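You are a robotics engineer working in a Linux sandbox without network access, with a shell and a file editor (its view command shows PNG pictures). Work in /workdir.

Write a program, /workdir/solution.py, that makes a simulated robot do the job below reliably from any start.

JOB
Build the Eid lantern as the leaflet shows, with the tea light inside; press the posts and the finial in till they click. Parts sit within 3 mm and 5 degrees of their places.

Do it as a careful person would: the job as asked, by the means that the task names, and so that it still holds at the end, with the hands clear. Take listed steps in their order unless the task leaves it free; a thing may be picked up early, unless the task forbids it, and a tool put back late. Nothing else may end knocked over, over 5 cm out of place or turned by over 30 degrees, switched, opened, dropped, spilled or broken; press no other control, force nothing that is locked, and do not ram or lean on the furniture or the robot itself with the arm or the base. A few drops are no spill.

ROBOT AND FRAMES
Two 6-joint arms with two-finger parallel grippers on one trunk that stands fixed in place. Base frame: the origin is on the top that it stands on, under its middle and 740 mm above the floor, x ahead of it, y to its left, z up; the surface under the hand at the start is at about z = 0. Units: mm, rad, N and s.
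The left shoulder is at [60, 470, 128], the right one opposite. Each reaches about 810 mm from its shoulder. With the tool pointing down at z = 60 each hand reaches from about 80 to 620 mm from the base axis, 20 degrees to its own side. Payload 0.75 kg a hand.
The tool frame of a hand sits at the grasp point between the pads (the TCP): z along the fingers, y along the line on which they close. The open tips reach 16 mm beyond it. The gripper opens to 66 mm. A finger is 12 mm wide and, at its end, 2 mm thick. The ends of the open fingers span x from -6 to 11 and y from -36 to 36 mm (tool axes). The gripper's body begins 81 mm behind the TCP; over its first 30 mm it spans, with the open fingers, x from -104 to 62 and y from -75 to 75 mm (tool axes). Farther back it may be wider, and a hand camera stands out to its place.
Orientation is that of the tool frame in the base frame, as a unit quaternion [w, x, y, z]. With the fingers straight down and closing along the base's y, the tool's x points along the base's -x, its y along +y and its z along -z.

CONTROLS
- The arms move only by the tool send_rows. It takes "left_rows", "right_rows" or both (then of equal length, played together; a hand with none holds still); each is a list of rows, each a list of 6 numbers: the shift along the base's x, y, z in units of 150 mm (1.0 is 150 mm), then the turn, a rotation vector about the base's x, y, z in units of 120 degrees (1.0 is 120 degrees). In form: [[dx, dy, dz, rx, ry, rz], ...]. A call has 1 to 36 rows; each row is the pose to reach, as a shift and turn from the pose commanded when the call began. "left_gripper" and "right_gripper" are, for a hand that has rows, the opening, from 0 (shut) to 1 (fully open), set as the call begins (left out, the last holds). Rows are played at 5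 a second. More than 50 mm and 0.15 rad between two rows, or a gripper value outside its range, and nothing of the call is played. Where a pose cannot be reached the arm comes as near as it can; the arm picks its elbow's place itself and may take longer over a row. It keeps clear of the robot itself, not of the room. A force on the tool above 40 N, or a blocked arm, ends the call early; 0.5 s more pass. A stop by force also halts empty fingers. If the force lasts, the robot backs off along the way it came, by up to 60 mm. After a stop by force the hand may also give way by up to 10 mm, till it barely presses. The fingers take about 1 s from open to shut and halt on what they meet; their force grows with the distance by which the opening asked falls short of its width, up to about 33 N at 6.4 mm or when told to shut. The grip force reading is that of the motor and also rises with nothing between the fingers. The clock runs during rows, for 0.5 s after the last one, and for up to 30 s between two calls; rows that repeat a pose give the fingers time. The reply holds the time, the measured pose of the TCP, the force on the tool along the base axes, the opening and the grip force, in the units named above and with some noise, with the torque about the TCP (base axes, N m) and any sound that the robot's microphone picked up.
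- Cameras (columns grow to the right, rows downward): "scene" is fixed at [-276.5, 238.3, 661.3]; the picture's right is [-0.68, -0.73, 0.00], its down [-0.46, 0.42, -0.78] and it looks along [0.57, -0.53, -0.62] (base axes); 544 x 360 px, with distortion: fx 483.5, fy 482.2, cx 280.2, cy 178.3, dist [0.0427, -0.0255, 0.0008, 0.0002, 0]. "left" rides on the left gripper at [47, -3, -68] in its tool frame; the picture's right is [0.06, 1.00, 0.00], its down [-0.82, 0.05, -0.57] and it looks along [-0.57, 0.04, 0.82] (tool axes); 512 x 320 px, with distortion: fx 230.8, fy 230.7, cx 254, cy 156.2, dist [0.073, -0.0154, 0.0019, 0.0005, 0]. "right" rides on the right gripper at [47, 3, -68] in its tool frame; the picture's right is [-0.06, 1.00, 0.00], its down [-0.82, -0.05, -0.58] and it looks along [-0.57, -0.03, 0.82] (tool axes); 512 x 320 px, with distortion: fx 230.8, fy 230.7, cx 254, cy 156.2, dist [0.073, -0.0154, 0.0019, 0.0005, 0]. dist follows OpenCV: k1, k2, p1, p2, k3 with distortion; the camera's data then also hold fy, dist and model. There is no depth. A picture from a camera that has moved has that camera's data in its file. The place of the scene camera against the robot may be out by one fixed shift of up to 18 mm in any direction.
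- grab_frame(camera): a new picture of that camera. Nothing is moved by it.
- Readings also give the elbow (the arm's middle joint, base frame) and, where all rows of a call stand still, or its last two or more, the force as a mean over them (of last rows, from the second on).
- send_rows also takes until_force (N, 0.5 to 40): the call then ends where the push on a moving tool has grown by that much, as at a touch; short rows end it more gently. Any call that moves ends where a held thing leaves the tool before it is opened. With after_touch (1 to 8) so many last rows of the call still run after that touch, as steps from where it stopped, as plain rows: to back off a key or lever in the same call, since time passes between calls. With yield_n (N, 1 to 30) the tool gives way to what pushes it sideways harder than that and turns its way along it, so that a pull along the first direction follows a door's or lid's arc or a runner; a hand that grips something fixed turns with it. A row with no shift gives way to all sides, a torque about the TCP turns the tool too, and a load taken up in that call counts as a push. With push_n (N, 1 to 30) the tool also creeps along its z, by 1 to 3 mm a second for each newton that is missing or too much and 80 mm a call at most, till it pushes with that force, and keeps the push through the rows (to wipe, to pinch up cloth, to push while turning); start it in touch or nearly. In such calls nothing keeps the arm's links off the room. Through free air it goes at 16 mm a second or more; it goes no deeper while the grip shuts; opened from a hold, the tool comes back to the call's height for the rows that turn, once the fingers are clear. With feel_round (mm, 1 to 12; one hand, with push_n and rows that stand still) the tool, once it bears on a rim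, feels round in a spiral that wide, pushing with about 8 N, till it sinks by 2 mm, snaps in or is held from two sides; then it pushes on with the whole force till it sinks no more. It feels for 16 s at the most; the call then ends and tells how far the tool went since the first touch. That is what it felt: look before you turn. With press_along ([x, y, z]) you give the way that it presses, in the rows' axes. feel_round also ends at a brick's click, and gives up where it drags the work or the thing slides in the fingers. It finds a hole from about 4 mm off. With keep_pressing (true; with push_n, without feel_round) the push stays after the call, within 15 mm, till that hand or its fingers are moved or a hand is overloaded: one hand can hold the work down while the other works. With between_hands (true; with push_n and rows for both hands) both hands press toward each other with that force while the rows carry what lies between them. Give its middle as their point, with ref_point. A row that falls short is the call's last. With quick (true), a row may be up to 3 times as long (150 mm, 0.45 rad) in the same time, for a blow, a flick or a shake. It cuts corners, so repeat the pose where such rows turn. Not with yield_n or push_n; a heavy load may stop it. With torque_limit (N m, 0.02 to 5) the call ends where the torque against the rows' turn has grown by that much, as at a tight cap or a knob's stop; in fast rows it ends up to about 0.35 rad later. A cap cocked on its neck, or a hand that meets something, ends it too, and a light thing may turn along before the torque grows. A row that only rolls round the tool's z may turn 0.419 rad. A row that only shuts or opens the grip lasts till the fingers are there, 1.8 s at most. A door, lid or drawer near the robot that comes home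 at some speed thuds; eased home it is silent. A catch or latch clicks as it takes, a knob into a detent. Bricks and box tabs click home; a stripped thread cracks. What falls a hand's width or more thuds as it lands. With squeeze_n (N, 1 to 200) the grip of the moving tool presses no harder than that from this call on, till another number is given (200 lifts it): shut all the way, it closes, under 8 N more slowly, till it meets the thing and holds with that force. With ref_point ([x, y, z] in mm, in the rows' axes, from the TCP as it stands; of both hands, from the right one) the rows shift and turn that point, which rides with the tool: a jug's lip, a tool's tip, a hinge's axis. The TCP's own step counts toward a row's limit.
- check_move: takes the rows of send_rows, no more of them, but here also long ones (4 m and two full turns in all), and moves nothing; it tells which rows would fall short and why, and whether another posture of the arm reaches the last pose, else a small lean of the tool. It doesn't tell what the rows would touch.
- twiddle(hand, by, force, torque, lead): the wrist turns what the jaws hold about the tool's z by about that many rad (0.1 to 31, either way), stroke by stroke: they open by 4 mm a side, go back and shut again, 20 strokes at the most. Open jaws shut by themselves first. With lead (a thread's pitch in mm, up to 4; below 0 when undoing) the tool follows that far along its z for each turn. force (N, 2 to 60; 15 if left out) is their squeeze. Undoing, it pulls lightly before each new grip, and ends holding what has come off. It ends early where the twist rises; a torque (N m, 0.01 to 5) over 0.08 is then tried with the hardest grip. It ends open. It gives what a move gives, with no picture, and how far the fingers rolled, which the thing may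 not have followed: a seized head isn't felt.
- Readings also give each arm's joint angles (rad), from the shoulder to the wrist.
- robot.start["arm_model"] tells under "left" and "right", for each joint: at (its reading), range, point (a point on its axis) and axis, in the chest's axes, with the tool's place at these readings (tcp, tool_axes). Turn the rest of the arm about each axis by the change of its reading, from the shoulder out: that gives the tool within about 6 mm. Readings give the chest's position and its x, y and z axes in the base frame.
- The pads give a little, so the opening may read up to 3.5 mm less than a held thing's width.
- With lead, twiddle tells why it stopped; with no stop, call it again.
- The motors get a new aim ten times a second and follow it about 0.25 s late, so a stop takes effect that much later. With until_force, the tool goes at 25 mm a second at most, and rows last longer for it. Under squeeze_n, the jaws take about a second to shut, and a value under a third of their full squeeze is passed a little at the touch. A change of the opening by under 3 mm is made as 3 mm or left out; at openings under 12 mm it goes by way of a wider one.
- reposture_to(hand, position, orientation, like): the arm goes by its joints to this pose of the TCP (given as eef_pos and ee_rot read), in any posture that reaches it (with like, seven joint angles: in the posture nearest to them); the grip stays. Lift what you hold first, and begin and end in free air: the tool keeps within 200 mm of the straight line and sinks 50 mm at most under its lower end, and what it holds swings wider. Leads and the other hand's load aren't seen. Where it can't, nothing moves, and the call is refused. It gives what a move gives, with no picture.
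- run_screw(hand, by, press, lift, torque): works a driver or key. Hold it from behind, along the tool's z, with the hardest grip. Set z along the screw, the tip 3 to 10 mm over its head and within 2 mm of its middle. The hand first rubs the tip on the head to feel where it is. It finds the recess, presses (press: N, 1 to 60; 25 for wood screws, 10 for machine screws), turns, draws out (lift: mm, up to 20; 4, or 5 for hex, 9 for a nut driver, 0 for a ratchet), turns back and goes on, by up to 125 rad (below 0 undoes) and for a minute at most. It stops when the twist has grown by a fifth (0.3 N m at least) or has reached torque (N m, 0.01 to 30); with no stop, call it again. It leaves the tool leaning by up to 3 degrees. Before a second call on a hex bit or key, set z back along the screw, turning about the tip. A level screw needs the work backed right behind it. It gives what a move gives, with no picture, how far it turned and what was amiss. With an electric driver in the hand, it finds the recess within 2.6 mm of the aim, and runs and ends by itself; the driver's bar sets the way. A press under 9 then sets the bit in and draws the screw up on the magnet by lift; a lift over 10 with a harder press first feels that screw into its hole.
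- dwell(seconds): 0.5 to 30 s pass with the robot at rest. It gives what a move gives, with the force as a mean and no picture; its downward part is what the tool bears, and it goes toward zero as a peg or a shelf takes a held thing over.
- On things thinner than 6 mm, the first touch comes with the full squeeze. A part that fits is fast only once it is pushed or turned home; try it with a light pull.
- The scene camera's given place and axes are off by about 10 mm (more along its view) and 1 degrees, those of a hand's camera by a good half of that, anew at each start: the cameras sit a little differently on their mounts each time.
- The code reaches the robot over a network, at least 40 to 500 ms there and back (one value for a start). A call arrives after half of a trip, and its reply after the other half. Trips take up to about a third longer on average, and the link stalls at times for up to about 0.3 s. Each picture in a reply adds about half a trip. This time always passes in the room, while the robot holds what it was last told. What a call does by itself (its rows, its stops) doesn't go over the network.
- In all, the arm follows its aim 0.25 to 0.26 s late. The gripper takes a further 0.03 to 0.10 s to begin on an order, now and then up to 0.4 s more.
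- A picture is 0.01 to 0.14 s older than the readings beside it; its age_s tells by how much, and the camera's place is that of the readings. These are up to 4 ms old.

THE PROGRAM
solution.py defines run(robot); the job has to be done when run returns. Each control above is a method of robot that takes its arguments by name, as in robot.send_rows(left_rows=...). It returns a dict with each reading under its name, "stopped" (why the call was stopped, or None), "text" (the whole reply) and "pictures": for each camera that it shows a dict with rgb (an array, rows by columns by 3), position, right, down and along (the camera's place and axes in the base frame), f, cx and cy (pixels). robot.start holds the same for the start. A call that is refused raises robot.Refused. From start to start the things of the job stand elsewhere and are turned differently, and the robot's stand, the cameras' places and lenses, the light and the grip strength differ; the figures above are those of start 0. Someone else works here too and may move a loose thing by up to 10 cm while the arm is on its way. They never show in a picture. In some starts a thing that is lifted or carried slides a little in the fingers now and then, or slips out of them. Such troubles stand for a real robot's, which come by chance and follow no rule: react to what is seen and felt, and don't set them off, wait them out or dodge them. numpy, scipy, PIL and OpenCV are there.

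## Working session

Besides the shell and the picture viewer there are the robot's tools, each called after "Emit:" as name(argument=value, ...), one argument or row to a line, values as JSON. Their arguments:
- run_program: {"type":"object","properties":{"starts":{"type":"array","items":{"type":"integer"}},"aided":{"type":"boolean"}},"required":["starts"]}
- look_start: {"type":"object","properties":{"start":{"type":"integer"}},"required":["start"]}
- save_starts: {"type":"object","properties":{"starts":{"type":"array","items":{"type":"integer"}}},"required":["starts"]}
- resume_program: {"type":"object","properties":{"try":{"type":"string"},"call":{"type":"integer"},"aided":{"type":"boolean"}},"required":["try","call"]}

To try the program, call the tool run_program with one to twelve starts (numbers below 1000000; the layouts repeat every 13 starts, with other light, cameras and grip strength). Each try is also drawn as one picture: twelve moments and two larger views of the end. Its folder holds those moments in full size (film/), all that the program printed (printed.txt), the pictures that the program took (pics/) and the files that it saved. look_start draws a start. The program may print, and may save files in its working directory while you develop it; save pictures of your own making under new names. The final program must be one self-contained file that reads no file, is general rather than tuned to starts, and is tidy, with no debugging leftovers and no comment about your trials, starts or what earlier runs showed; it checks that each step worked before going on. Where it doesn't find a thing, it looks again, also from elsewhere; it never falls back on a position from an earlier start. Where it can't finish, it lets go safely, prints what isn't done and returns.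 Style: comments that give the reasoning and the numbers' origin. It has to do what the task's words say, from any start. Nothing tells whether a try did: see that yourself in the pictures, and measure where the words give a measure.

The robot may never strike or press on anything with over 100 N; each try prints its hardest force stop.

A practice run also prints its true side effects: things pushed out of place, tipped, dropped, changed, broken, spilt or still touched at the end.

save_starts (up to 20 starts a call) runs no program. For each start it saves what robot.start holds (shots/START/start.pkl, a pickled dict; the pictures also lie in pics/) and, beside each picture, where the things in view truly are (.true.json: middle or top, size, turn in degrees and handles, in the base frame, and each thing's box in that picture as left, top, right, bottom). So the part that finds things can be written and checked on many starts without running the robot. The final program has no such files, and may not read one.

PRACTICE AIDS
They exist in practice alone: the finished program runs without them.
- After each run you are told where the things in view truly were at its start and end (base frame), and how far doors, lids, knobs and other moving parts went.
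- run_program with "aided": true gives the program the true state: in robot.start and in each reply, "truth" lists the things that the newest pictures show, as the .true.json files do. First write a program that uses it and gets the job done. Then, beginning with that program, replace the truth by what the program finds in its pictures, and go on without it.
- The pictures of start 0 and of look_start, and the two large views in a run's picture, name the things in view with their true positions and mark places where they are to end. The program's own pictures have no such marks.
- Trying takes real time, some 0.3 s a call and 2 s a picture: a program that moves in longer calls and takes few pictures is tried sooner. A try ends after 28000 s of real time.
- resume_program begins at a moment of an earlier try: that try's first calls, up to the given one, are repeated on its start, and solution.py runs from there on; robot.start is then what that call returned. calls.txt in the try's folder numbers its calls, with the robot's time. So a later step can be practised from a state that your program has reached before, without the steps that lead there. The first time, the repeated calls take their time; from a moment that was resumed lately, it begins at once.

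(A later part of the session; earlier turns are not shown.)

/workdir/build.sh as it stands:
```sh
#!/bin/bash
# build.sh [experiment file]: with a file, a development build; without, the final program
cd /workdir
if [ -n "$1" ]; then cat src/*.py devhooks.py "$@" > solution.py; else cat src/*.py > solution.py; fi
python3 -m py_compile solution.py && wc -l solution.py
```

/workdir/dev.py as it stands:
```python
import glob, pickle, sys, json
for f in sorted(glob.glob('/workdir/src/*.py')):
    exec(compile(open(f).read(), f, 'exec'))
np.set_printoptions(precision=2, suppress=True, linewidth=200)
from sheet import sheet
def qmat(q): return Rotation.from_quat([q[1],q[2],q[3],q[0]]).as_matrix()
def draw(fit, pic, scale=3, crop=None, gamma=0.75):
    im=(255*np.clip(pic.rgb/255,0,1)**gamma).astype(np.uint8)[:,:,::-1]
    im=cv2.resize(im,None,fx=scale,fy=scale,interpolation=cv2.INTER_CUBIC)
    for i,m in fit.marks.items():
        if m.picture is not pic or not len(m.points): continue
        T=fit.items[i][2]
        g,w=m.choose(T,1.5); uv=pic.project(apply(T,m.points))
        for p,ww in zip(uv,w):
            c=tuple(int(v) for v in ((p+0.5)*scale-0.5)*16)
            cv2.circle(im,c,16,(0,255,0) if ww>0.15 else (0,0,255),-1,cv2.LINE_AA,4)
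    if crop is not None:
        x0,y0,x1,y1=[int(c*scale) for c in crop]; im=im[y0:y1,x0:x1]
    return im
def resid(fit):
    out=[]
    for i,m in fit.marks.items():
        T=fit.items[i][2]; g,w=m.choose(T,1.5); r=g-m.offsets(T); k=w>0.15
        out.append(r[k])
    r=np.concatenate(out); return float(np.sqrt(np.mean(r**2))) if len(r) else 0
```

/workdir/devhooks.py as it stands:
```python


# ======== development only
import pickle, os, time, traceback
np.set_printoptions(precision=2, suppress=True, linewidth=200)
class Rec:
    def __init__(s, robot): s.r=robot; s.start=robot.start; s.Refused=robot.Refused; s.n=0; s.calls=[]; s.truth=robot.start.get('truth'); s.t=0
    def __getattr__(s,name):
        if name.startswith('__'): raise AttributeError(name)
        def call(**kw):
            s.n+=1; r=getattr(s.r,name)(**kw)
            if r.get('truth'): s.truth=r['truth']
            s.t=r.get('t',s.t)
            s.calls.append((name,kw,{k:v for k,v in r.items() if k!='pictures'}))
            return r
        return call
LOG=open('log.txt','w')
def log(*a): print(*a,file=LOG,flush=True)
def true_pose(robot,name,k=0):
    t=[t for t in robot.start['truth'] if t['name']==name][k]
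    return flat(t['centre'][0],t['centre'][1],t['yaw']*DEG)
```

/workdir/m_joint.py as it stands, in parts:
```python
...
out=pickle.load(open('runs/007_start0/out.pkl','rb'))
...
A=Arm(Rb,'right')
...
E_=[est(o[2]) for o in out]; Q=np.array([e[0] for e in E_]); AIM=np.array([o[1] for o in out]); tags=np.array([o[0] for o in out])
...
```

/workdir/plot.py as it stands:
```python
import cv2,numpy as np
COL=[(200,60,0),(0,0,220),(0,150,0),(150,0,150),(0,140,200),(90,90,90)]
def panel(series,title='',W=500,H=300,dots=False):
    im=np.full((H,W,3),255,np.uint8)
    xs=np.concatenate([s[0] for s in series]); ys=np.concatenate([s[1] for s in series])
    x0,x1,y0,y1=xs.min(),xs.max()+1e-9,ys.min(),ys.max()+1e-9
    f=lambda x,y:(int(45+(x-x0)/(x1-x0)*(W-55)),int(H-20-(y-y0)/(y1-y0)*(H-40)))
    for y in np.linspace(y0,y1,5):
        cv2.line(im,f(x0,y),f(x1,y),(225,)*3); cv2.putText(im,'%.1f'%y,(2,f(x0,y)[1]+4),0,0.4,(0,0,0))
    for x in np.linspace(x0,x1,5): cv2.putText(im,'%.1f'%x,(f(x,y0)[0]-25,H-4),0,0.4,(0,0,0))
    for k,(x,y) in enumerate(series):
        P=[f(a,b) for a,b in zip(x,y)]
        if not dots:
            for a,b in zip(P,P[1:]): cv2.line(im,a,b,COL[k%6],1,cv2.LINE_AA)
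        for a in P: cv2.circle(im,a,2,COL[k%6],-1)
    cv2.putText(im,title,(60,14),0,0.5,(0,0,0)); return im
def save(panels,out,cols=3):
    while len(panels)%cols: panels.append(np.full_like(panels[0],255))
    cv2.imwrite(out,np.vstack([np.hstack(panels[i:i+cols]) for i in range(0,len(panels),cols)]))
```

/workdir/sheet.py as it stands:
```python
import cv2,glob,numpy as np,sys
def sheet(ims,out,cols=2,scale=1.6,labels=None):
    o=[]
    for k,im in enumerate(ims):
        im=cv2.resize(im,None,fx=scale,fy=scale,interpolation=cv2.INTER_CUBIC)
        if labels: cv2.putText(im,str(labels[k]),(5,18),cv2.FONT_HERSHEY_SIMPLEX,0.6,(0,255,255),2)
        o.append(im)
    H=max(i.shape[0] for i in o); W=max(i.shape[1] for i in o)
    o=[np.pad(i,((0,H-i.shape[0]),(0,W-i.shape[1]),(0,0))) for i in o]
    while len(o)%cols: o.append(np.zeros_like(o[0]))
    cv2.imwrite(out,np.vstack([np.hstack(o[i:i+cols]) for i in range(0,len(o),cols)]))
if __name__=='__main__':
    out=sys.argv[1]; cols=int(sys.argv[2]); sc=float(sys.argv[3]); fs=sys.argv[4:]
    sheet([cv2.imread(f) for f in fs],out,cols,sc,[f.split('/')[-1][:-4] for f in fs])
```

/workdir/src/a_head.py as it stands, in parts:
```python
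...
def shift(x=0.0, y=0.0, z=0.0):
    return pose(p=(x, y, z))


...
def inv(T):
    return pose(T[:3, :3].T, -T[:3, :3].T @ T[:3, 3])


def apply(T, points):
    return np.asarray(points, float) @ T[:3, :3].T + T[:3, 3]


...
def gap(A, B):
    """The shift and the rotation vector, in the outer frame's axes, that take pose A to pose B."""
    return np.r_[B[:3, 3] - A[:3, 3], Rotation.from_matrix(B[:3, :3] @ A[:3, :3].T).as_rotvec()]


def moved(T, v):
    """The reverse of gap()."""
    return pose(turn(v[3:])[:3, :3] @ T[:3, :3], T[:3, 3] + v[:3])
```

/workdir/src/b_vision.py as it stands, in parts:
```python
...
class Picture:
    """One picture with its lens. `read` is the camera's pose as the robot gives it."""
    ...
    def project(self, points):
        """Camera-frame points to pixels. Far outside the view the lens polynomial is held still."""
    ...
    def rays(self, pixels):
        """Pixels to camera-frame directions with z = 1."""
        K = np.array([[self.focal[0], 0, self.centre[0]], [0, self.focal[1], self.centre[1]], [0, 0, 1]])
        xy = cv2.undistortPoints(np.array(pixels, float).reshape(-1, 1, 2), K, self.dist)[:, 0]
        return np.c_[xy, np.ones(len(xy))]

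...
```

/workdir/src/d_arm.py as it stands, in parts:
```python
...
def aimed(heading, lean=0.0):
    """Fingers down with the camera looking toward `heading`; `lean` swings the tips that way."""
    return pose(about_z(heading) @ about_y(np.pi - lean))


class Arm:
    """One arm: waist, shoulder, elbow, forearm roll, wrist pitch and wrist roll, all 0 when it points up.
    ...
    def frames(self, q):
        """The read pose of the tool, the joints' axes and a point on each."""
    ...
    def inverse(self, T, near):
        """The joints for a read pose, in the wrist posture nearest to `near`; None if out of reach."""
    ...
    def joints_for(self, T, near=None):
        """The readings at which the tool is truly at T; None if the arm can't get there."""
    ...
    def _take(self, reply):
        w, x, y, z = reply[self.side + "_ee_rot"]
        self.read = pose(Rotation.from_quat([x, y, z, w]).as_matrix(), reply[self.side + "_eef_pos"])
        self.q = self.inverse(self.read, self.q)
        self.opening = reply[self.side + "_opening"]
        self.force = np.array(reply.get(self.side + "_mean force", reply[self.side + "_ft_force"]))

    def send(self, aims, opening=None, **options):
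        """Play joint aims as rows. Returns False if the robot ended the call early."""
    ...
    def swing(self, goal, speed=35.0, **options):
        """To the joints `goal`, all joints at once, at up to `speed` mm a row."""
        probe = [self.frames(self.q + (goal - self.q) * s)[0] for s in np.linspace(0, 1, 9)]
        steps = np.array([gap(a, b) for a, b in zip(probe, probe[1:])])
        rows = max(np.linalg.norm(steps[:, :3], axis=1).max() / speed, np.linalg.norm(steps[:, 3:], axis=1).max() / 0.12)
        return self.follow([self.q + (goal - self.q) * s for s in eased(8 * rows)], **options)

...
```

View /workdir/tmp/a.png

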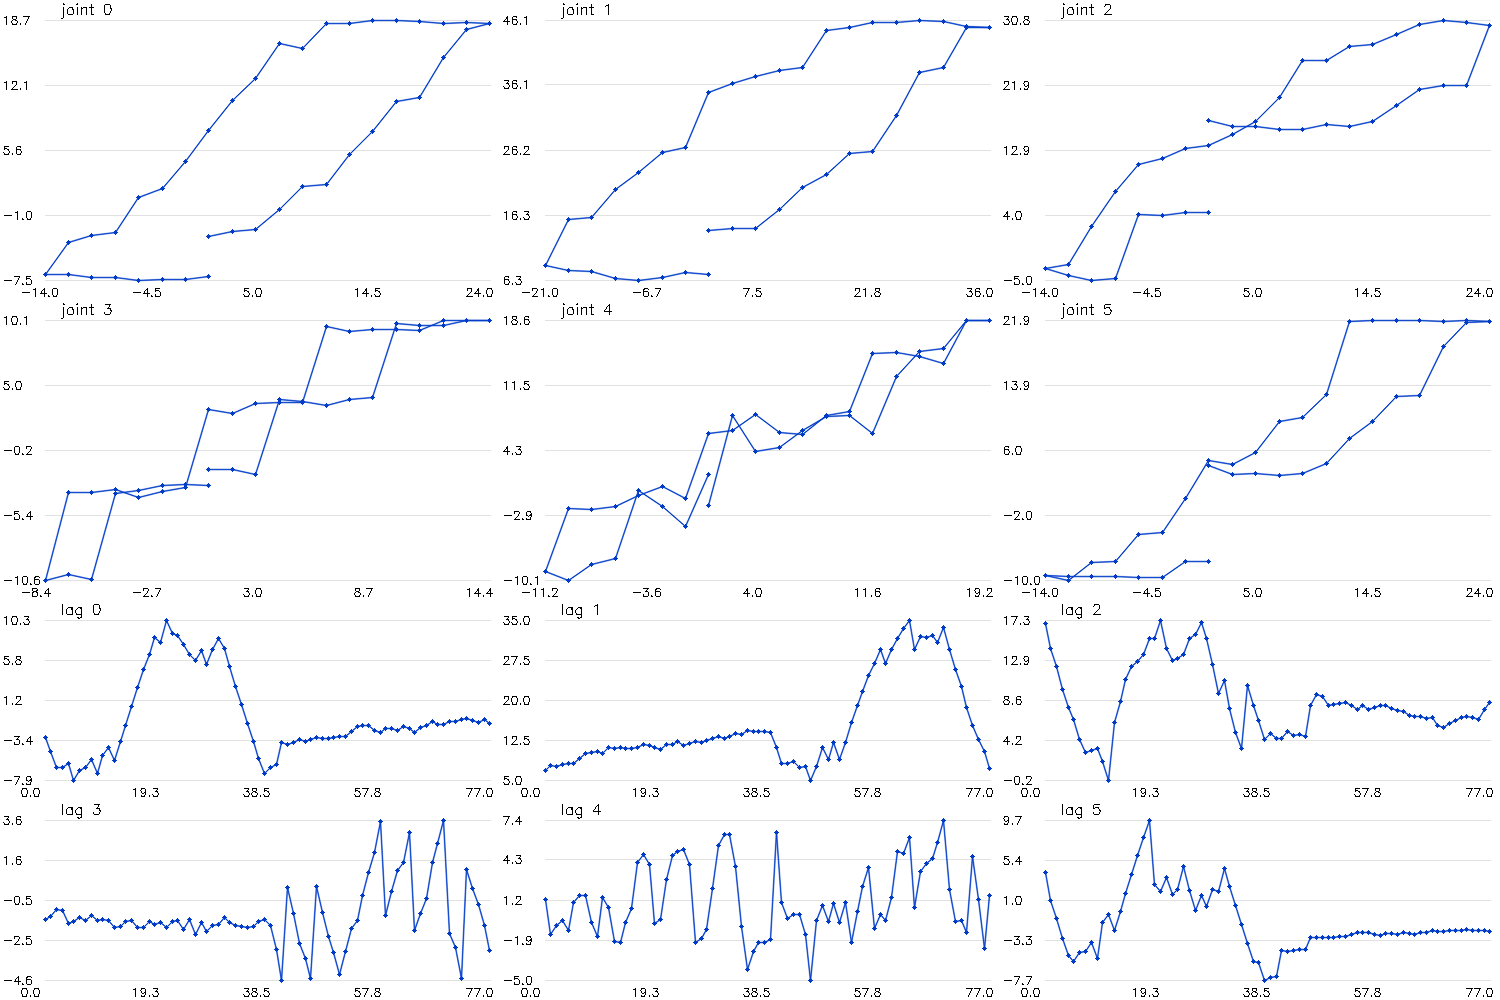

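```bash
cd /workdir && cat >> m_joint.py <<'E'
print()
JA=np.array([e[2] for e in E_])
for i in range(78):
    g=gap(A.frames(AIM[i])[0],A.frames(Q[i])[0])
    print(i,(AIM[i]-q0)*1e3,'| ja',(JA[i]-q0)*1e3,'| q',(Q[i]-q0)*1e3)
E
python3 m_joint.py | tail -78 | cut -c1-150
```

```text
0 [0. 0. 0. 0. 0. 0.] | ja [-2.6  7.  16.1 -2.   1.3  4.4] | q [-3.1  6.8 16.9 -1.4  1.3  4.1]
1 [2. 0. 2. 0. 0. 2.] | ja [-2.6  7.  16.1 -2.  -0.7  2.4] | q [-2.6  7.8 16.2 -1.3 -1.5  3. ]
2 [4. 0. 4. 0. 0. 4.] | ja [-2.6  7.  16.1 -2.  -0.7  2.4] | q [-2.5  7.6 16.2 -1.  -0.8  3.1]
3 [6. 0. 6. 0. 0. 6.] | ja [-0.6  9.  16.1 -2.  -0.7  2.4] | q [-0.5  8.  15.7 -1.  -0.4  2.8]
4 [8. 0. 8. 0. 0. 8.] | ja [ 3.4  9.  16.1 -2.  -0.7  2.4] | q [ 1.9  8.2 15.7 -1.7 -1.2  3. ]
5 [10.  0. 10.  0.  0. 10.] | ja [ 3.4  9.  16.1 -2.   1.3  4.4] | q [ 2.1  8.1 16.4 -1.6  1.   4.3]
6 [12.  0. 12.  0.  0. 12.] | ja [ 4.4 10.  16.1 -2.   1.3  7.4] | q [ 5.2  9.  16.2 -1.4  1.5  7.4]
7 [14.  0. 14.  0.  0. 14.] | ja [ 8.4 10.  16.1 -2.   1.3  9.4] | q [ 7.5 10.  16.8 -1.5  1.6  9.5]
8 [16.  0. 16.  0.  0. 16.] | ja [10.4 10.  18.1 -2.  -0.7 12.4] | q [10.4 10.2 19.1 -1.2 -0.5 12.5]
9 [18.  0. 18.  0.  0. 18.] | ja [10.4 10.  21.1 -2.  -1.7 12.4] | q [10.8 10.4 21.2 -1.5 -1.7 12.6]
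10 [20.  0. 20.  0.  0. 20.] | ja [15.4 10.  21.1 -2.   1.3 18.4] | q [14.9 10.  21.8 -1.5  1.4 18.6]
11 [22.  0. 22.  0.  0. 22.] | ja [18.4 10.  21.1 -2.   1.3 21.4] | q [17.7 11.1 21.8 -1.5  0.6 21.5]
12 [24.  0. 24.  0.  0. 24.] | ja [18.4 10.  30.1 -2.  -1.7 21.4] | q [18.3 10.9 30.1 -1.9 -2.  21.7]
13 [22.  0. 22.  0.  0. 22.] | ja [18.4 10.  30.1 -2.  -1.7 21.4] | q [18.4 11.1 30.4 -1.8 -2.1 21.8]
14 [20.  0. 20.  0.  0. 20.] | ja [18.4 10.  30.1 -2.  -0.7 21.4] | q [18.3 10.9 30.8 -1.6 -0.6 21.7]
15 [18.  0. 18.  0.  0. 18.] | ja [18.4 10.  30.1 -2.   1.3 21.4] | q [18.5 11.  30.2 -1.5  0.5 21.8]
16 [16.  0. 16.  0.  0. 16.] | ja [18.4 10.  28.1 -2.   4.3 21.4] | q [18.7 11.1 28.8 -1.9  4.1 21.9]
17 [14.  0. 14.  0.  0. 14.] | ja [18.4 12.  27.1 -2.   4.3 21.4] | q [18.7 11.7 27.5 -1.9  4.7 21.9]
18 [12.  0. 12.  0.  0. 12.] | ja [18.4 12.  27.1 -2.   4.3 21.4] | q [18.3 11.5 27.2 -1.6  3.9 21.7]
19 [10.  0. 10.  0.  0. 10.] | ja [18.4 12.  25.1 -2.  -0.7 12.4] | q [18.3 11.2 25.3 -1.7 -0.6 12.8]
20 [8. 0. 8. 0. 0. 8.] | ja [15.4 12.  25.1 -2.  -0.7  9.4] | q [15.8 10.8 25.3 -1.6 -0.3  9.9]
21 [6. 0. 6. 0. 0. 6.] | ja [15.4 12.  20.1 -2.   3.3  9.4] | q [16.3 11.6 20.2 -1.8  2.8  9.5]
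22 [4. 0. 4. 0. 0. 4.] | ja [13.4 12.  16.1 -2.   4.3  5.4] | q [12.8 11.7 16.8 -1.6  4.6  5.6]
23 [2. 0. 2. 0. 0. 2.] | ja [10.4 12.  14.1 -2.   4.3  4.4] | q [10.6 12.2 15.1 -1.5  5.   4.2]
24 [0. 0. 0. 0. 0. 0.] | ja [ 8.4 12.  13.1 -2.   4.3  4.4] | q [ 7.5 11.4 13.5 -1.9  5.1  4.7]
25 [-2.  0. -2.  0.  0. -2.] | ja [ 4.4 12.  13.1 -2.   4.3  0.4] | q [ 4.4 11.8 13.2 -1.5  4.   0. ]
26 [-4.  0. -4.  0.  0. -4.] | ja [ 1.4 12.  11.1 -2.  -1.7 -4.6] | q [ 1.7 12.2 11.7 -2.2 -2.1 -4.1]
27 [-6.  0. -6.  0.  0. -6.] | ja [ 1.4 12.  11.1 -2.  -1.7 -4.6] | q [ 0.8 12.2 11.  -1.6 -1.8 -4.4]
28 [-8.  0. -8.  0.  0. -8.] | ja [-2.6 12.   7.1 -2.  -0.7 -7.6] | q [-2.8 12.3  7.2 -2.1 -1.1 -7.7]
29 [-10.   0. -10.   0.   0. -10.] | ja [-2.6 12.   2.1 -2.   3.3 -7.6] | q [-3.1 12.8  2.4 -1.8  2.1 -7.8]
30 [-12.   0. -12.   0.   0. -12.] | ja [-3.6 12.  -2.9 -2.   6.3 -9.6] | q [ -3.8  13.2  -2.8  -1.7   5.4 -10. ]
31 [-14.   0. -14.   0.   0. -14.] | ja [-7.6 14.  -2.9 -2.   6.3 -9.6] | q [-7.  12.8 -3.3 -1.4  6.3 -9.5]
32 [-12.   0. -12.   0.   0. -12.] | ja [-7.6 14.  -4.9 -2.   6.3 -9.6] | q [-7.  13.2 -4.4 -1.6  6.3 -9.5]
33 [-10.   0. -10.   0.   0. -10.] | ja [-7.6 14.  -4.9 -2.   3.3 -9.6] | q [-7.3 13.7 -5.  -1.7  3.8 -9.6]
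34 [-8.  0. -8.  0.  0. -8.] | ja [-7.6 14.  -4.9 -2.  -0.7 -9.6] | q [-7.3 13.6 -4.7 -1.8 -0.9 -9.6]
35 [-6.  0. -6.  0.  0. -6.] | ja [-7.6 14.   4.1 -2.  -3.7 -9.6] | q [-7.5 14.3  4.1 -1.8 -4.2 -9.7]
36 [-4.  0. -4.  0.  0. -4.] | ja [-7.6 14.   4.1 -2.  -1.7 -9.6] | q [-7.5 14.1  3.9 -1.8 -2.8 -9.7]
37 [-2.  0. -2.  0.  0. -2.] | ja [-7.6 14.   4.1 -2.  -1.7 -7.6] | q [-7.5 14.1  4.3 -1.6 -2.1 -7.8]
38 [0. 0. 0. 0. 0. 0.] | ja [-7.6 14.   4.1 -2.  -1.7 -7.6] | q [-7.2 14.1  4.3 -1.5 -2.1 -7.7]
39 [0. 0. 0. 0. 0. 0.] | ja [-5.6 14.   4.1 -2.  -1.7 -7.6] | q [-6.5 13.9  4.9 -1.8 -1.9 -7.4]
40 [0.  3.  0.  1.2 1.6 0. ] | ja [-5.6 14.   4.1 -2.   8.3 -7.6] | q [-6.2 14.2  4.4 -1.8  8.1 -7.3]
41 [0.  6.  0.  2.4 3.2 0. ] | ja [-3.6 14.   4.1 -2.   4.3 -4.6] | q [-3.6 14.2  4.3 -2.2  4.2 -4.4]
42 [0.  9.  0.  3.6 4.8 0. ] | ja [-3.6 17.   4.1  3.   4.3 -4.6] | q [-3.9 17.1  5.1  3.8  4.6 -4.5]
43 [ 0.  12.   0.   4.8  6.4  0. ] | ja [-3.6 21.   4.1  3.   6.3 -4.6] | q [-3.7 20.4  4.7  3.7  6.5 -4.4]
44 [ 0. 15.  0.  6.  8.  0.] | ja [-3.6 23.   4.1  3.   8.3 -4.6] | q [-3.4 22.4  4.8  3.3  8.  -4.3]
45 [ 0.  18.   0.   7.2  9.6  0. ] | ja [-3.6 26.   4.1  3.   8.3 -4.6] | q [-3.5 25.6  4.6  3.8  8.1 -4.4]
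46 [ 0.  21.   0.   8.4 11.2  0. ] | ja [-3.6 26.   7.1  3.   6.3 -2.6] | q [-3.3 26.   8.   3.9  6.2 -3.1]
47 [ 0.  24.   0.   9.6 12.8  0. ] | ja [-2.6 31.   9.1 10.  13.3 -2.6] | q [-3.1 31.5  9.1  9.8 12.4 -3. ]
48 [ 0.  27.   0.  10.8 14.4  0. ] | ja [-2.6 38.   9.1 10.  15.3 -2.6] | q [-3.2 38.1  8.9  9.7 15.2 -3. ]
49 [ 0. 30.  0. 12. 16.  0.] | ja [-2.6 38.   7.1 10.  15.3 -2.6] | q [-3.2 38.9  8.   9.7 15.5 -3. ]
50 [ 0.  33.   0.  13.2 17.6  0. ] | ja [-2.6 45.   7.1 10.  18.3 -2.6] | q [-3.1 45.   8.  10.1 18.5 -3. ]
51 [ 0.  36.   0.  14.4 19.2  0. ] | ja [-2.6 45.   7.1 10.  18.3 -2.6] | q [-2.9 44.9  8.2 10.1 18.6 -2.9]
52 [ 0.  33.   0.  13.2 17.6  0. ] | ja [-2.6 45.   7.1 10.  18.3 -2.6] | q [-2.9 45.   8.3 10.1 18.6 -2.9]
53 [ 0. 30.  0. 12. 16.  0.] | ja [-2.6 45.   7.1 10.  13.3 -2.6] | q [-2.4 45.9  7.9 10.1 13.9 -2.7]
54 [ 0.  27.   0.  10.8 14.4  0. ] | ja [-2.6 45.   7.1 10.  15.3 -2.6] | q [-1.9 46.1  7.6  9.3 14.7 -2.5]
55 [ 0.  24.   0.   9.6 12.8  0. ] | ja [-2.6 45.   7.1 10.  15.3 -2.6] | q [-1.7 45.6  7.9  9.4 15.  -2.4]
56 [ 0.  21.   0.   8.4 11.2  0. ] | ja [-2.6 45.   7.1 10.  15.3 -2.6] | q [-1.7 45.7  7.5  9.4 14.9 -2.4]
57 [ 0.  18.   0.   7.2  9.6  0. ] | ja [-2.6 45.   7.1  9.   8.3 -2.6] | q [-2.3 44.9  7.8  9.2  8.5 -2.7]
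58 [ 0. 15.  0.  6.  8.  0.] | ja [-2.6 45.   7.1  9.   8.3 -2.6] | q [-2.5 44.5  7.9  9.6  8.  -2.8]
59 [ 0.  12.   0.   4.8  6.4  0. ] | ja [-2.6 38.   7.1  3.   6.3 -2.6] | q [-2.  38.8  7.9  3.6  6.  -2.6]
60 [0.  9.  0.  3.6 4.8 0. ] | ja [-2.6 38.   7.1  3.   6.3 -2.6] | q [-2.  38.4  7.6  3.6  6.2 -2.6]
61 [0.  6.  0.  2.4 3.2 0. ] | ja [-2.6 38.   7.1  3.   8.3 -2.6] | q [-2.3 37.5  7.4  3.5  8.2 -2.7]
62 [0.  3.  0.  1.2 1.6 0. ] | ja [-2.6 36.   7.1  3.   6.3 -2.6] | q [-1.8 36.4  7.3  2.7  6.4 -2.5]
63 [0. 0. 0. 0. 0. 0.] | ja [-2.6 35.   7.1  3.   6.3 -2.6] | q [-2.1 35.   6.8  3.   6.1 -2.6]
64 [ 0.  -3.   0.  -1.2 -1.6  0. ] | ja [-2.6 26.   6.1 -3.  -0.7 -2.6] | q [-2.5 26.5  6.8 -3.2 -1.  -2.7]
65 [ 0.  -6.   0.  -2.4 -3.2  0. ] | ja [-0.6 26.   7.1 -3.   1.3 -2.6] | q [-1.9 25.9  6.8 -3.6  0.3 -2.5]
66 [ 0.  -9.   0.  -3.6 -4.8  0. ] | ja [-0.6 23.   6.1 -3.  -0.7 -2.6] | q [-1.7 22.8  6.6 -4.  -0.8 -2.5]
67 [  0.  -12.    0.   -4.8  -6.4   0. ] | ja [-0.6 19.   6.1 -3.  -1.7 -2.6] | q [-1.2 20.1  6.6 -3.4 -1.9 -2.3]
68 [  0. -15.   0.  -6.  -8.   0.] | ja [-0.6 16.   6.1 -3.  -1.7 -2.6] | q [-1.6 15.9  5.8 -3.6 -2.3 -2.4]
69 [  0.  -18.    0.   -7.2  -9.6   0. ] | ja [-0.6 16.   6.1 -3.  -1.7 -2.6] | q [-1.6 15.6  5.6 -3.6 -2.2 -2.4]
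70 [  0.  -21.    0.   -8.4 -11.2   0. ] | ja [ -0.6   9.    6.1 -10.   -8.7  -2.6] | q [ -1.2   8.6   6.  -10.6  -9.2  -2.3]
71 [  0.  -18.    0.   -7.2  -9.6   0. ] | ja [ -0.6   7.    6.1 -10.   -8.7  -2.6] | q [ -1.2   7.7   6.3 -10.1 -10.1  -2.3]
72 [  0. -15.   0.  -6.  -8.   0.] | ja [ -0.6   7.    6.1 -10.   -7.7  -2.6] | q [ -1.1   7.6   6.6 -10.5  -8.4  -2.2]
73 [  0.  -12.    0.   -4.8  -6.4   0. ] | ja [-0.6  7.   6.1 -3.  -7.7 -2.6] | q [-0.9  6.6  6.8 -3.7 -7.8 -2.2]
74 [ 0.  -9.   0.  -3.6 -4.8  0. ] | ja [-0.6  7.   6.1 -3.  -0.7 -2.6] | q [-1.1  6.3  6.6 -3.5 -0.2 -2.2]
75 [ 0.  -6.   0.  -2.4 -3.2  0. ] | ja [-0.6  7.   6.1 -3.  -1.7 -2.6] | q [-1.3  6.6  6.4 -3.1 -2.  -2.3]
76 [ 0.  -3.   0.  -1.2 -1.6  0. ] | ja [-0.6  7.   7.1 -3.  -3.7 -2.6] | q [-1.1  7.4  7.6 -3.  -4.2 -2.2]
77 [0. 0. 0. 0. 0. 0.] | ja [-0.6  7.   7.1 -3.   1.3 -2.6] | q [-1.5  7.2  8.3 -3.1  1.6 -2.4]
```

```bash
cd /workdir && cat > m_joint2.py <<'E'
import io,contextlib
with contextlib.redirect_stdout(io.StringIO()): exec(open('m_joint.py').read())
print(out[5][2])
TAU=[]
for i,o in enumerate(out):
    r=o[2]; T,ax,pt=A.frames(Q[i]); F=np.array(r.get('right_mean force',r['right_ft_force'])); M=np.array(r['right_wrist_torque'])
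    TAU.append(np.cross(ax,T[:3,3]-pt)@F/1000+ax@M)
TAU=np.array(TAU); LAG=(Q-AIM)*1e3
P=[plot.panel([(LAG[:78,j],TAU[:78,j]),(LAG[78:,j],TAU[78:,j])],'tau %d'%j,dots=True) for j in range(6)]
plot.save(P,'tmp/a.png')
E
python3 m_joint2.py
```

```text
{'t': 13.3, 'right_eef_pos': [357.6, -161.7, 201.6], 'right_ee_rot': [-0.011, -0.434, 0.901, -0.004], 'right_ft_force': [-0.5, -0.4, 0.3], 'right_wrist_torque': [0.04, -0.04, 0.02], 'right_opening': 66.0, 'right_grip_force': 0.1, 'right_joint angles': [0.805, 0.257, 0.0, 1.321, -0.002, 1.59, -0.094], 'right_elbow': [153.1, -374.0, 403.1], "right joints allow a turn about the tool's z of": [3.142, -2.967]}
```

View /workdir/tmp/a.png

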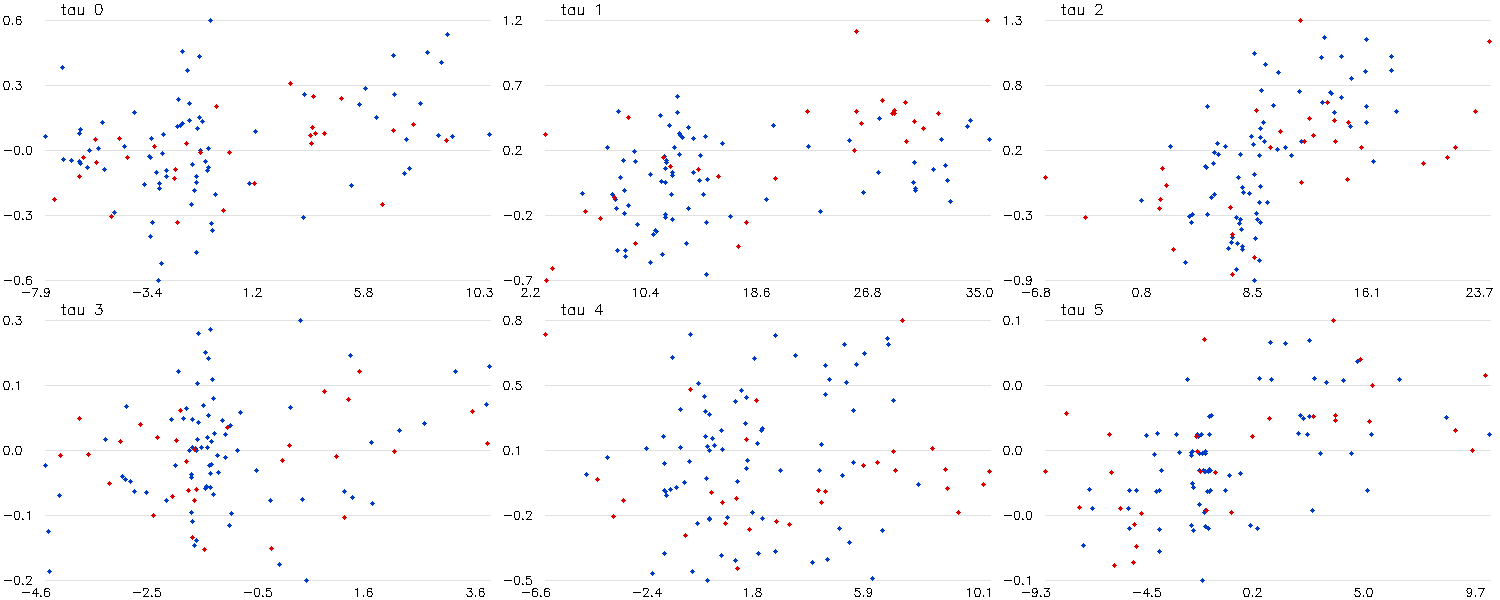

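```bash
cd /workdir && cat > x_joint.py <<'E'
def run(robot):
    robot=Rec(robot)
    R=Arm(robot,'right'); L=Arm(robot,'left')
    L.swing(L.joints_for(shift(300,420,250)@aimed(0)))
    T=shift(330,-175,110)@aimed(0.9,0.3); q=R.joints_for(T); P=R.frames(q)[0]
    x,y,z,w=Rotation.from_matrix(P[:3,:3]).as_quat()
    r=robot.reposture_to(hand='right',position=P[:3,3].tolist(),orientation=[w,x,y,z]); R._take(r); R.aim=q
    out=[]
    def go(tag,aims,look=False):
        R.send(aims); out.append((tag,R.aim.copy(),{k:v for k,v in R.reply.items() if k.startswith('right') or k=='t'},
           robot.grab_frame(camera='right')['pictures']['right'] if look else None))
    for j in (3,4,1):
        for d in list(range(0,15,1))+list(range(13,-1,-1)):
            go('j%d'%j,[q+np.eye(6)[j]*d*(3e-3 if j==1 else 1.5e-3)]*2,j==3 and len(out)<22)
    for d in list(range(0,13,1))+list(range(11,-1,-1)):
        go('z',[R.inverse(shift(z=-d)@P,q)]*2)
    pickle.dump(out,open('out.pkl','wb'))
E
./build.sh x_joint.py
```

```text
713 solution.py
```

Emit:
run_program(
  starts=[0],
  aided=true,
)

```text
start 0: the program ran to its end; ended at 152 s after 136 calls; force stops 0; side effects: none; picture: runs/008_start0/film.png
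truly, at the start (base frame, mm): lantern base middle [360.0, -145.0, 11.0], turned -20.0 degrees; green lantern panel middle [330.0, 8.0, 57.0], turned -94.0 degrees; purple lantern panel middle [296.0, 11.0, 57.0], turned -94.0 degrees; purple lantern panel middle [228.0, 16.0, 57.0], turned -94.0 degrees; green lantern panel middle [262.0, 14.0, 57.0], turned -94.0 degrees; battery tea light middle [132.0, -168.0, 18.0], turned -154.0 degrees; lantern roof middle [304.0, -445.0, 37.0], turned -145.0 degrees; lantern post middle [125.0, 53.0, 65.0], turned -94.0 degrees; lantern post middle [121.0, -3.0, 65.0], turned -94.0 degrees; lantern post middle [180.0, 48.0, 65.0], turned -94.0 degrees; lantern post middle [176.0, -8.0, 65.0], turned -94.0 degrees; crescent finial middle [378.0, -266.0, 9.0], turned 87.0 degrees; lantern parts rack middle [218.0, 17.0, 11.0], turned -94.0 degrees; green t-shirt middle [254.0, 258.0, 23.0], its own corners (two of the hem, then the upper outer ends) [[165.0, 238.0, 2.0], [235.0, 179.0, 15.0], [309.0, 170.0, 11.0], [219.0, 359.0, 1.0]], the middle of its top edge [361.0, 225.0, 14.0], 24% lying open; lantern parts board middle [282.0, -347.0, 10.0], turned -95.0 degrees; lantern leaflet middle [569.0, -170.0, 133.0], turned -90.0 degrees
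truly, at the end (base frame, mm): lantern base middle [360.0, -145.0, 11.0], turned -20.0 degrees; green lantern panel middle [330.0, 8.0, 57.0], turned -94.0 degrees; purple lantern panel middle [296.0, 11.0, 57.0], turned -94.0 degrees; purple lantern panel middle [228.0, 16.0, 57.0], turned -94.0 degrees; green lantern panel middle [262.0, 14.0, 57.0], turned -94.0 degrees; battery tea light middle [132.0, -168.0, 18.0], turned -154.0 degrees; lantern roof middle [304.0, -445.0, 37.0], turned -145.0 degrees; lantern post middle [125.0, 53.0, 65.0], turned -94.0 degrees; lantern post middle [121.0, -3.0, 65.0], turned -94.0 degrees; lantern post middle [180.0, 48.0, 65.0], turned -94.0 degrees; lantern post middle [176.0, -8.0, 65.0], turned -94.0 degrees; crescent finial middle [378.0, -266.0, 9.0], turned 87.0 degrees; lantern parts board middle [282.0, -347.0, 10.0], turned -95.0 degrees; lantern leaflet middle [569.0, -170.0, 133.0], turned -90.0 degrees; lantern parts rack middle [218.0, 17.0, 11.0], turned -94.0 degrees; green t-shirt middle [254.0, 258.0, 23.0], its own corners (two of the hem, then the upper outer ends) [[165.0, 238.0, 2.0], [235.0, 179.0, 15.0], [309.0, 170.0, 11.0], [219.0, 359.0, 1.0]], the middle of its top edge [361.0, 225.0, 14.0], 24% lying open
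```

```bash
cd /workdir && cat > m_joint3.py <<'E'
from dev import *
import plot
out=pickle.load(open('runs/008_start0/out.pkl','rb'))
st=pickle.load(open('shots/0/start.pkl','rb'))
class Rb: start=st
A=Arm(Rb,'right')
def est(r):
    A._take(r); q=A.q.copy(); ja=np.delete(r['right_joint angles'],2)
    T,ax,pt=A.frames(q)
    J=np.vstack([np.cross(ax,T[:3,3]-pt).T/0.06, ax.T/0.7e-3, np.eye(6)/0.55e-3])
    e=np.r_[np.zeros(6),(ja-q)/0.55e-3]
    return q+np.linalg.lstsq(J,e,rcond=None)[0]
q0=out[0][1]
Q=np.array([est(o[2]) for o in out]); AIM=np.array([o[1] for o in out]); tags=np.array([o[0] for o in out])
n=np.arange(len(out))
P=[plot.panel([(n,(AIM[:,j]-q0[j])*1e3),(n,(Q[:,j]-q0[j])*1e3)],'joint %d'%j,W=750,H=250) for j in range(6)]
pics=[Picture(o[3]) for o in out if o[3] is not None]
g=[cv2.cvtColor(p.rgb,cv2.COLOR_RGB2GRAY)[5:110,100:400] for p in pics]
w=cv2.createHanningWindow(g[0].shape[::-1],cv2.CV_32F)
sh=[]
for x in g:
    M=np.eye(2,3,dtype=np.float32); cv2.findTransformECC(g[0],x,M,cv2.MOTION_EUCLIDEAN); sh.append(M@[150,52,1]-[150,52])
sh=np.array(sh); pt=apply(pics[0].read,pics[0].rays([(250,57)])*160)
pr=np.array([p.project(apply(inv(p.read),pt))[0] for p in pics])-(250,57)
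k=np.arange(len(pics))
P+=[plot.panel([(k,sh[:,i]),(k,pr[:,i])],'pixel shift seen/read',W=750,H=250) for i in (0,1)]
plot.save(P,'tmp/a.png',2)
print([o[3]['age_s'] for o in out if o[3] is not None])
E
python3 m_joint3.py
```

```text
[0.129, 0.129, 0.129, 0.132, 0.132, 0.112, 0.122, 0.122, 0.112, 0.135, 0.125, 0.115, 0.105, 0.118, 0.118, 0.138, 0.131, 0.108, 0.131, 0.108, 0.131, 0.134]
```

View /workdir/tmp/a.png

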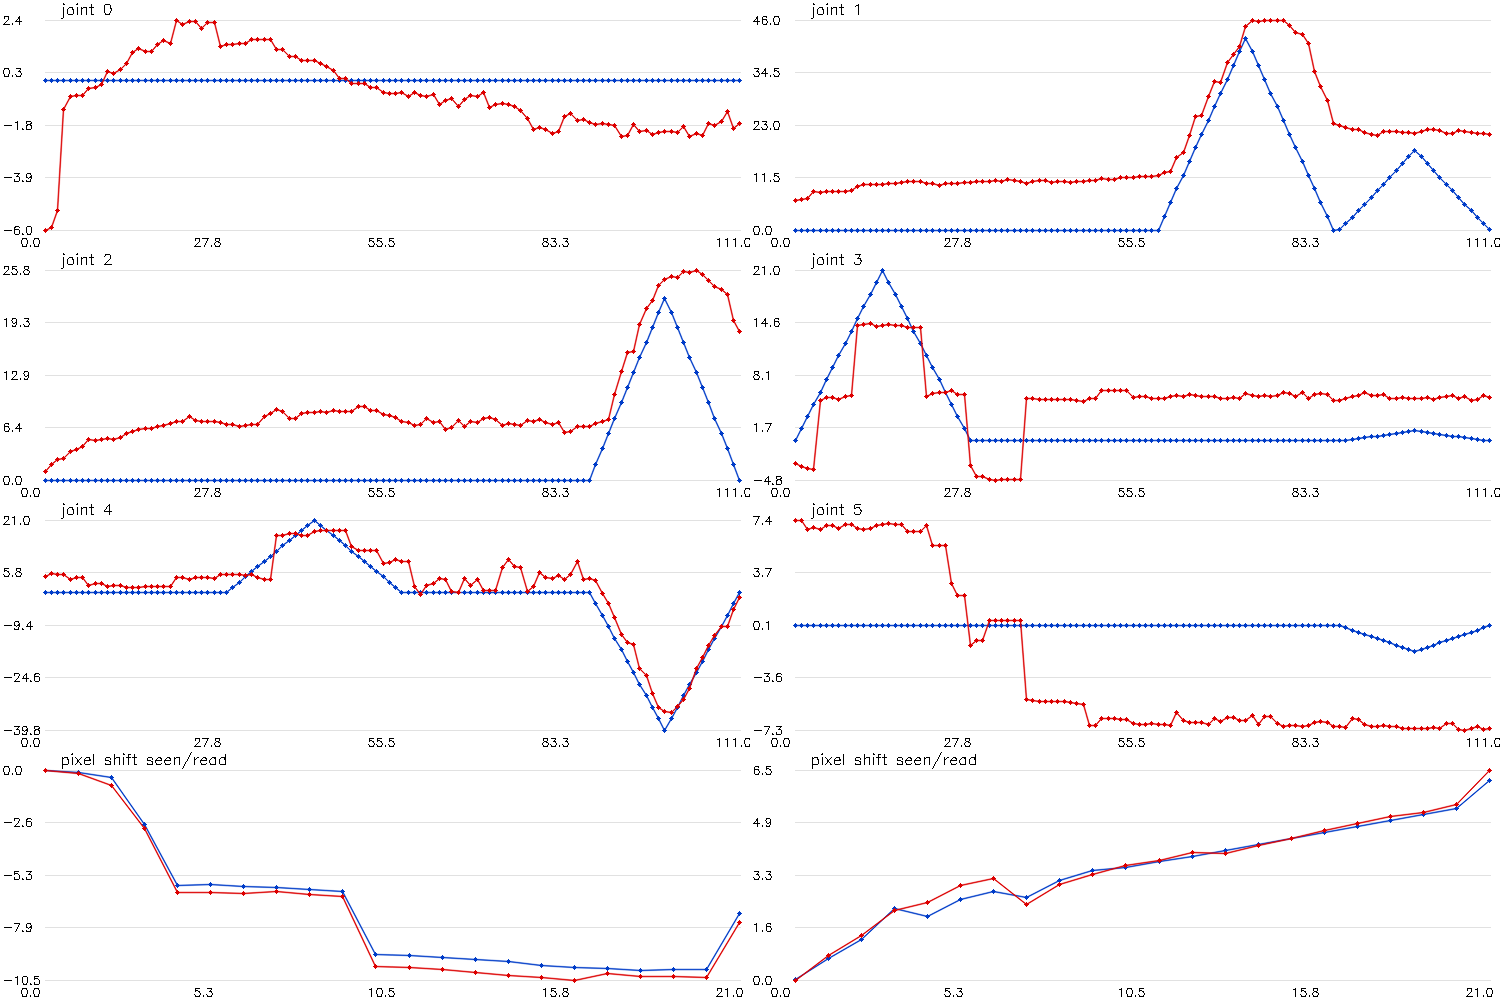

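```bash
cd /workdir && cat > x_joint.py <<'E'
def run(robot):
    robot=Rec(robot)
    R=Arm(robot,'right'); L=Arm(robot,'left')
    L.swing(L.joints_for(shift(300,420,250)@aimed(0)))
    T=shift(330,-175,210)@aimed(0.9,0.0); q=R.joints_for(T); P=R.frames(q)[0]
    x,y,z,w=Rotation.from_matrix(P[:3,:3]).as_quat()
    r=robot.reposture_to(hand='right',position=P[:3,3].tolist(),orientation=[w,x,y,z]); R._take(r); R.aim=q
    out=[]
    def go(tag,aims,look=False):
        R.send(aims); out.append((tag,R.aim.copy(),{k:v for k,v in R.reply.items() if k.startswith('right') or k=='t'},None))
    for name,v in (('rx',[0,0,0,2e-3,0,0]),('ry',[0,0,0,0,2e-3,0]),('x',[.4,0,0,0,0,0]),('same',[0]*6)):
        for d in range(16 if name!='same' else 8):
            a=R.inverse(moved(P,np.array(v)*d),q)
            go(name,[a-0.05]*2+[a-0.025,a-0.01]+[a]*3)
    pickle.dump(out,open('out.pkl','wb'))
E
./build.sh x_joint.py; sed -i 's/008_start0/009_start0/; /^pics=/,$d' m_joint3.py; echo "plot.save(P,'tmp/a.png',2)" >> m_joint3.py
```

```text
711 solution.py
```

Emit:
run_program(
  starts=[0],
  aided=true,
)

```text
start 0: the program crashed; ended at 6 s after 3 calls; force stops 0; side effects: none; picture: runs/009_start0/film.png
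truly, at the start (base frame, mm): lantern base middle [360.0, -145.0, 11.0], turned -20.0 degrees; green lantern panel middle [330.0, 8.0, 57.0], turned -94.0 degrees; purple lantern panel middle [296.0, 11.0, 57.0], turned -94.0 degrees; purple lantern panel middle [228.0, 16.0, 57.0], turned -94.0 degrees; green lantern panel middle [262.0, 14.0, 57.0], turned -94.0 degrees; battery tea light middle [132.0, -168.0, 18.0], turned -154.0 degrees; lantern roof middle [304.0, -445.0, 37.0], turned -145.0 degrees; lantern post middle [125.0, 53.0, 65.0], turned -94.0 degrees; lantern post middle [121.0, -3.0, 65.0], turned -94.0 degrees; lantern post middle [180.0, 48.0, 65.0], turned -94.0 degrees; lantern post middle [176.0, -8.0, 65.0], turned -94.0 degrees; crescent finial middle [378.0, -266.0, 9.0], turned 87.0 degrees; lantern parts rack middle [218.0, 17.0, 11.0], turned -94.0 degrees; green t-shirt middle [254.0, 258.0, 23.0], its own corners (two of the hem, then the upper outer ends) [[165.0, 238.0, 2.0], [235.0, 179.0, 15.0], [309.0, 170.0, 11.0], [219.0, 359.0, 1.0]], the middle of its top edge [361.0, 225.0, 14.0], 24% lying open; lantern parts board middle [282.0, -347.0, 10.0], turned -95.0 degrees; lantern leaflet middle [569.0, -170.0, 133.0], turned -90.0 degrees
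truly, at the end (base frame, mm): lantern base middle [360.0, -145.0, 11.0], turned -20.0 degrees; green lantern panel middle [330.0, 8.0, 57.0], turned -94.0 degrees; purple lantern panel middle [296.0, 11.0, 57.0], turned -94.0 degrees; purple lantern panel middle [228.0, 16.0, 57.0], turned -94.0 degrees; green lantern panel middle [262.0, 14.0, 57.0], turned -94.0 degrees; battery tea light middle [132.0, -168.0, 18.0], turned -154.0 degrees; lantern roof middle [304.0, -445.0, 37.0], turned -145.0 degrees; lantern post middle [125.0, 53.0, 65.0], turned -94.0 degrees; lantern post middle [121.0, -3.0, 65.0], turned -94.0 degrees; lantern post middle [180.0, 48.0, 65.0], turned -94.0 degrees; lantern post middle [176.0, -8.0, 65.0], turned -94.0 degrees; crescent finial middle [378.0, -266.0, 9.0], turned 87.0 degrees; lantern leaflet middle [569.0, -170.0, 133.0], turned -90.0 degrees; lantern parts board middle [282.0, -347.0, 10.0], turned -95.0 degrees; green t-shirt middle [254.0, 258.0, 23.0], its own corners (two of the hem, then the upper outer ends) [[165.0, 238.0, 2.0], [235.0, 179.0, 15.0], [309.0, 170.0, 11.0], [219.0, 359.0, 1.0]], the middle of its top edge [361.0, 225.0, 14.0], 24% lying open; lantern parts rack middle [218.0, 17.0, 11.0], turned -94.0 degrees
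Traceback (most recent call last):
  File "solution.py", line 710, in run
    go(name,[a-0.05]*2+[a-0.025,a-0.01]+[a]*3)
    ~~^^^^^^^^^^^^^^^^^^^^^^^^^^^^^^^^^^^^^^^^
  File "solution.py", line 706, in go
    R.send(aims); out.append((tag,R.aim.copy(),{k:v for k,v in R.reply.items() if k.startswith('right') or k=='t'},None))
    ~~~~~~^^^^^^
  File "solution.py", line 578, in send
    reply = self.robot.send_rows(**{self.side + "_rows": rows}, **options)
  File "solution.py", line 686, in call
    s.n+=1; r=getattr(s.r,name)(**kw)
              ~~~~~~~~~~~~~~~~~^^^^^^
Refused: row 1 steps farther than a row can; nothing moved
```

```bash
cd /workdir && python3 m_joint3.py
```

```text
Traceback (most recent call last):
  File "/workdir/m_joint3.py", line 3, in <module>
    out=pickle.load(open('runs/009_start0/out.pkl','rb'))
                    ~~~~^^^^^^^^^^^^^^^^^^^^^^^^^^^^^^^^
FileNotFoundError: [Errno 2] No such file or directory: 'runs/009_start0/out.pkl'
```

View /workdir/tmp/a.png

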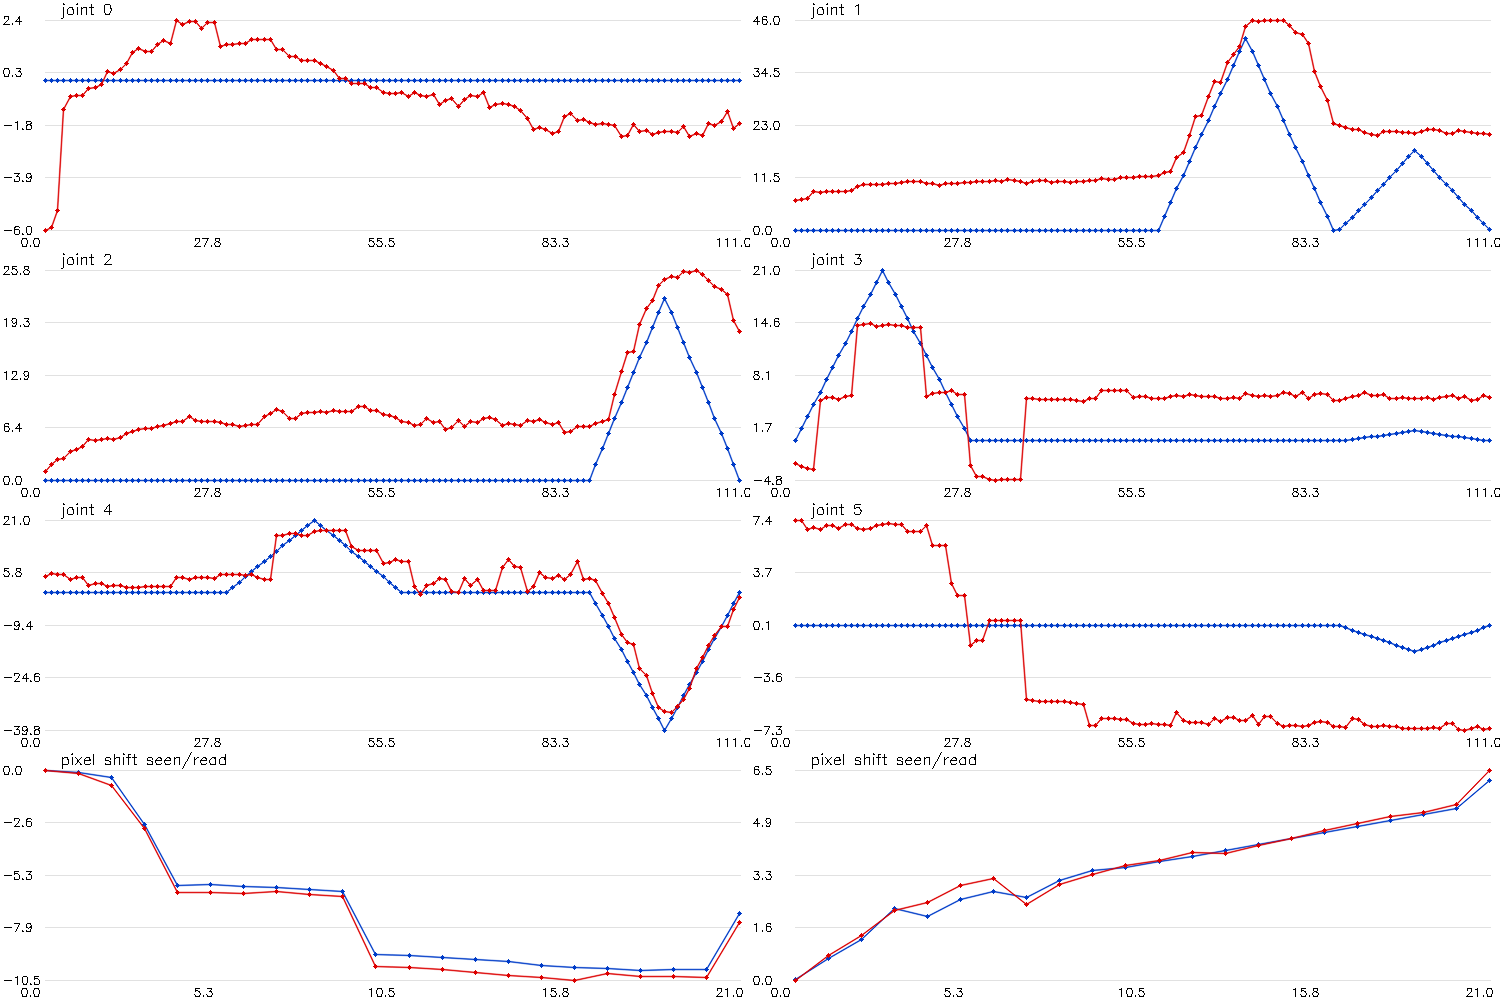

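```bash
cd /workdir && sed -i 's/go(name,\[a-0.05\]\*2+\[a-0.025,a-0.01\]+\[a\]\*3)/go(name,[a-0.02]+[a-0.04]*2+[a-0.02,a-0.008]+[a]*3)/' x_joint.py && ./build.sh x_joint.py; sed -i 's/009_start0/010_start0/' m_joint3.py
```

```text
711 solution.py
```

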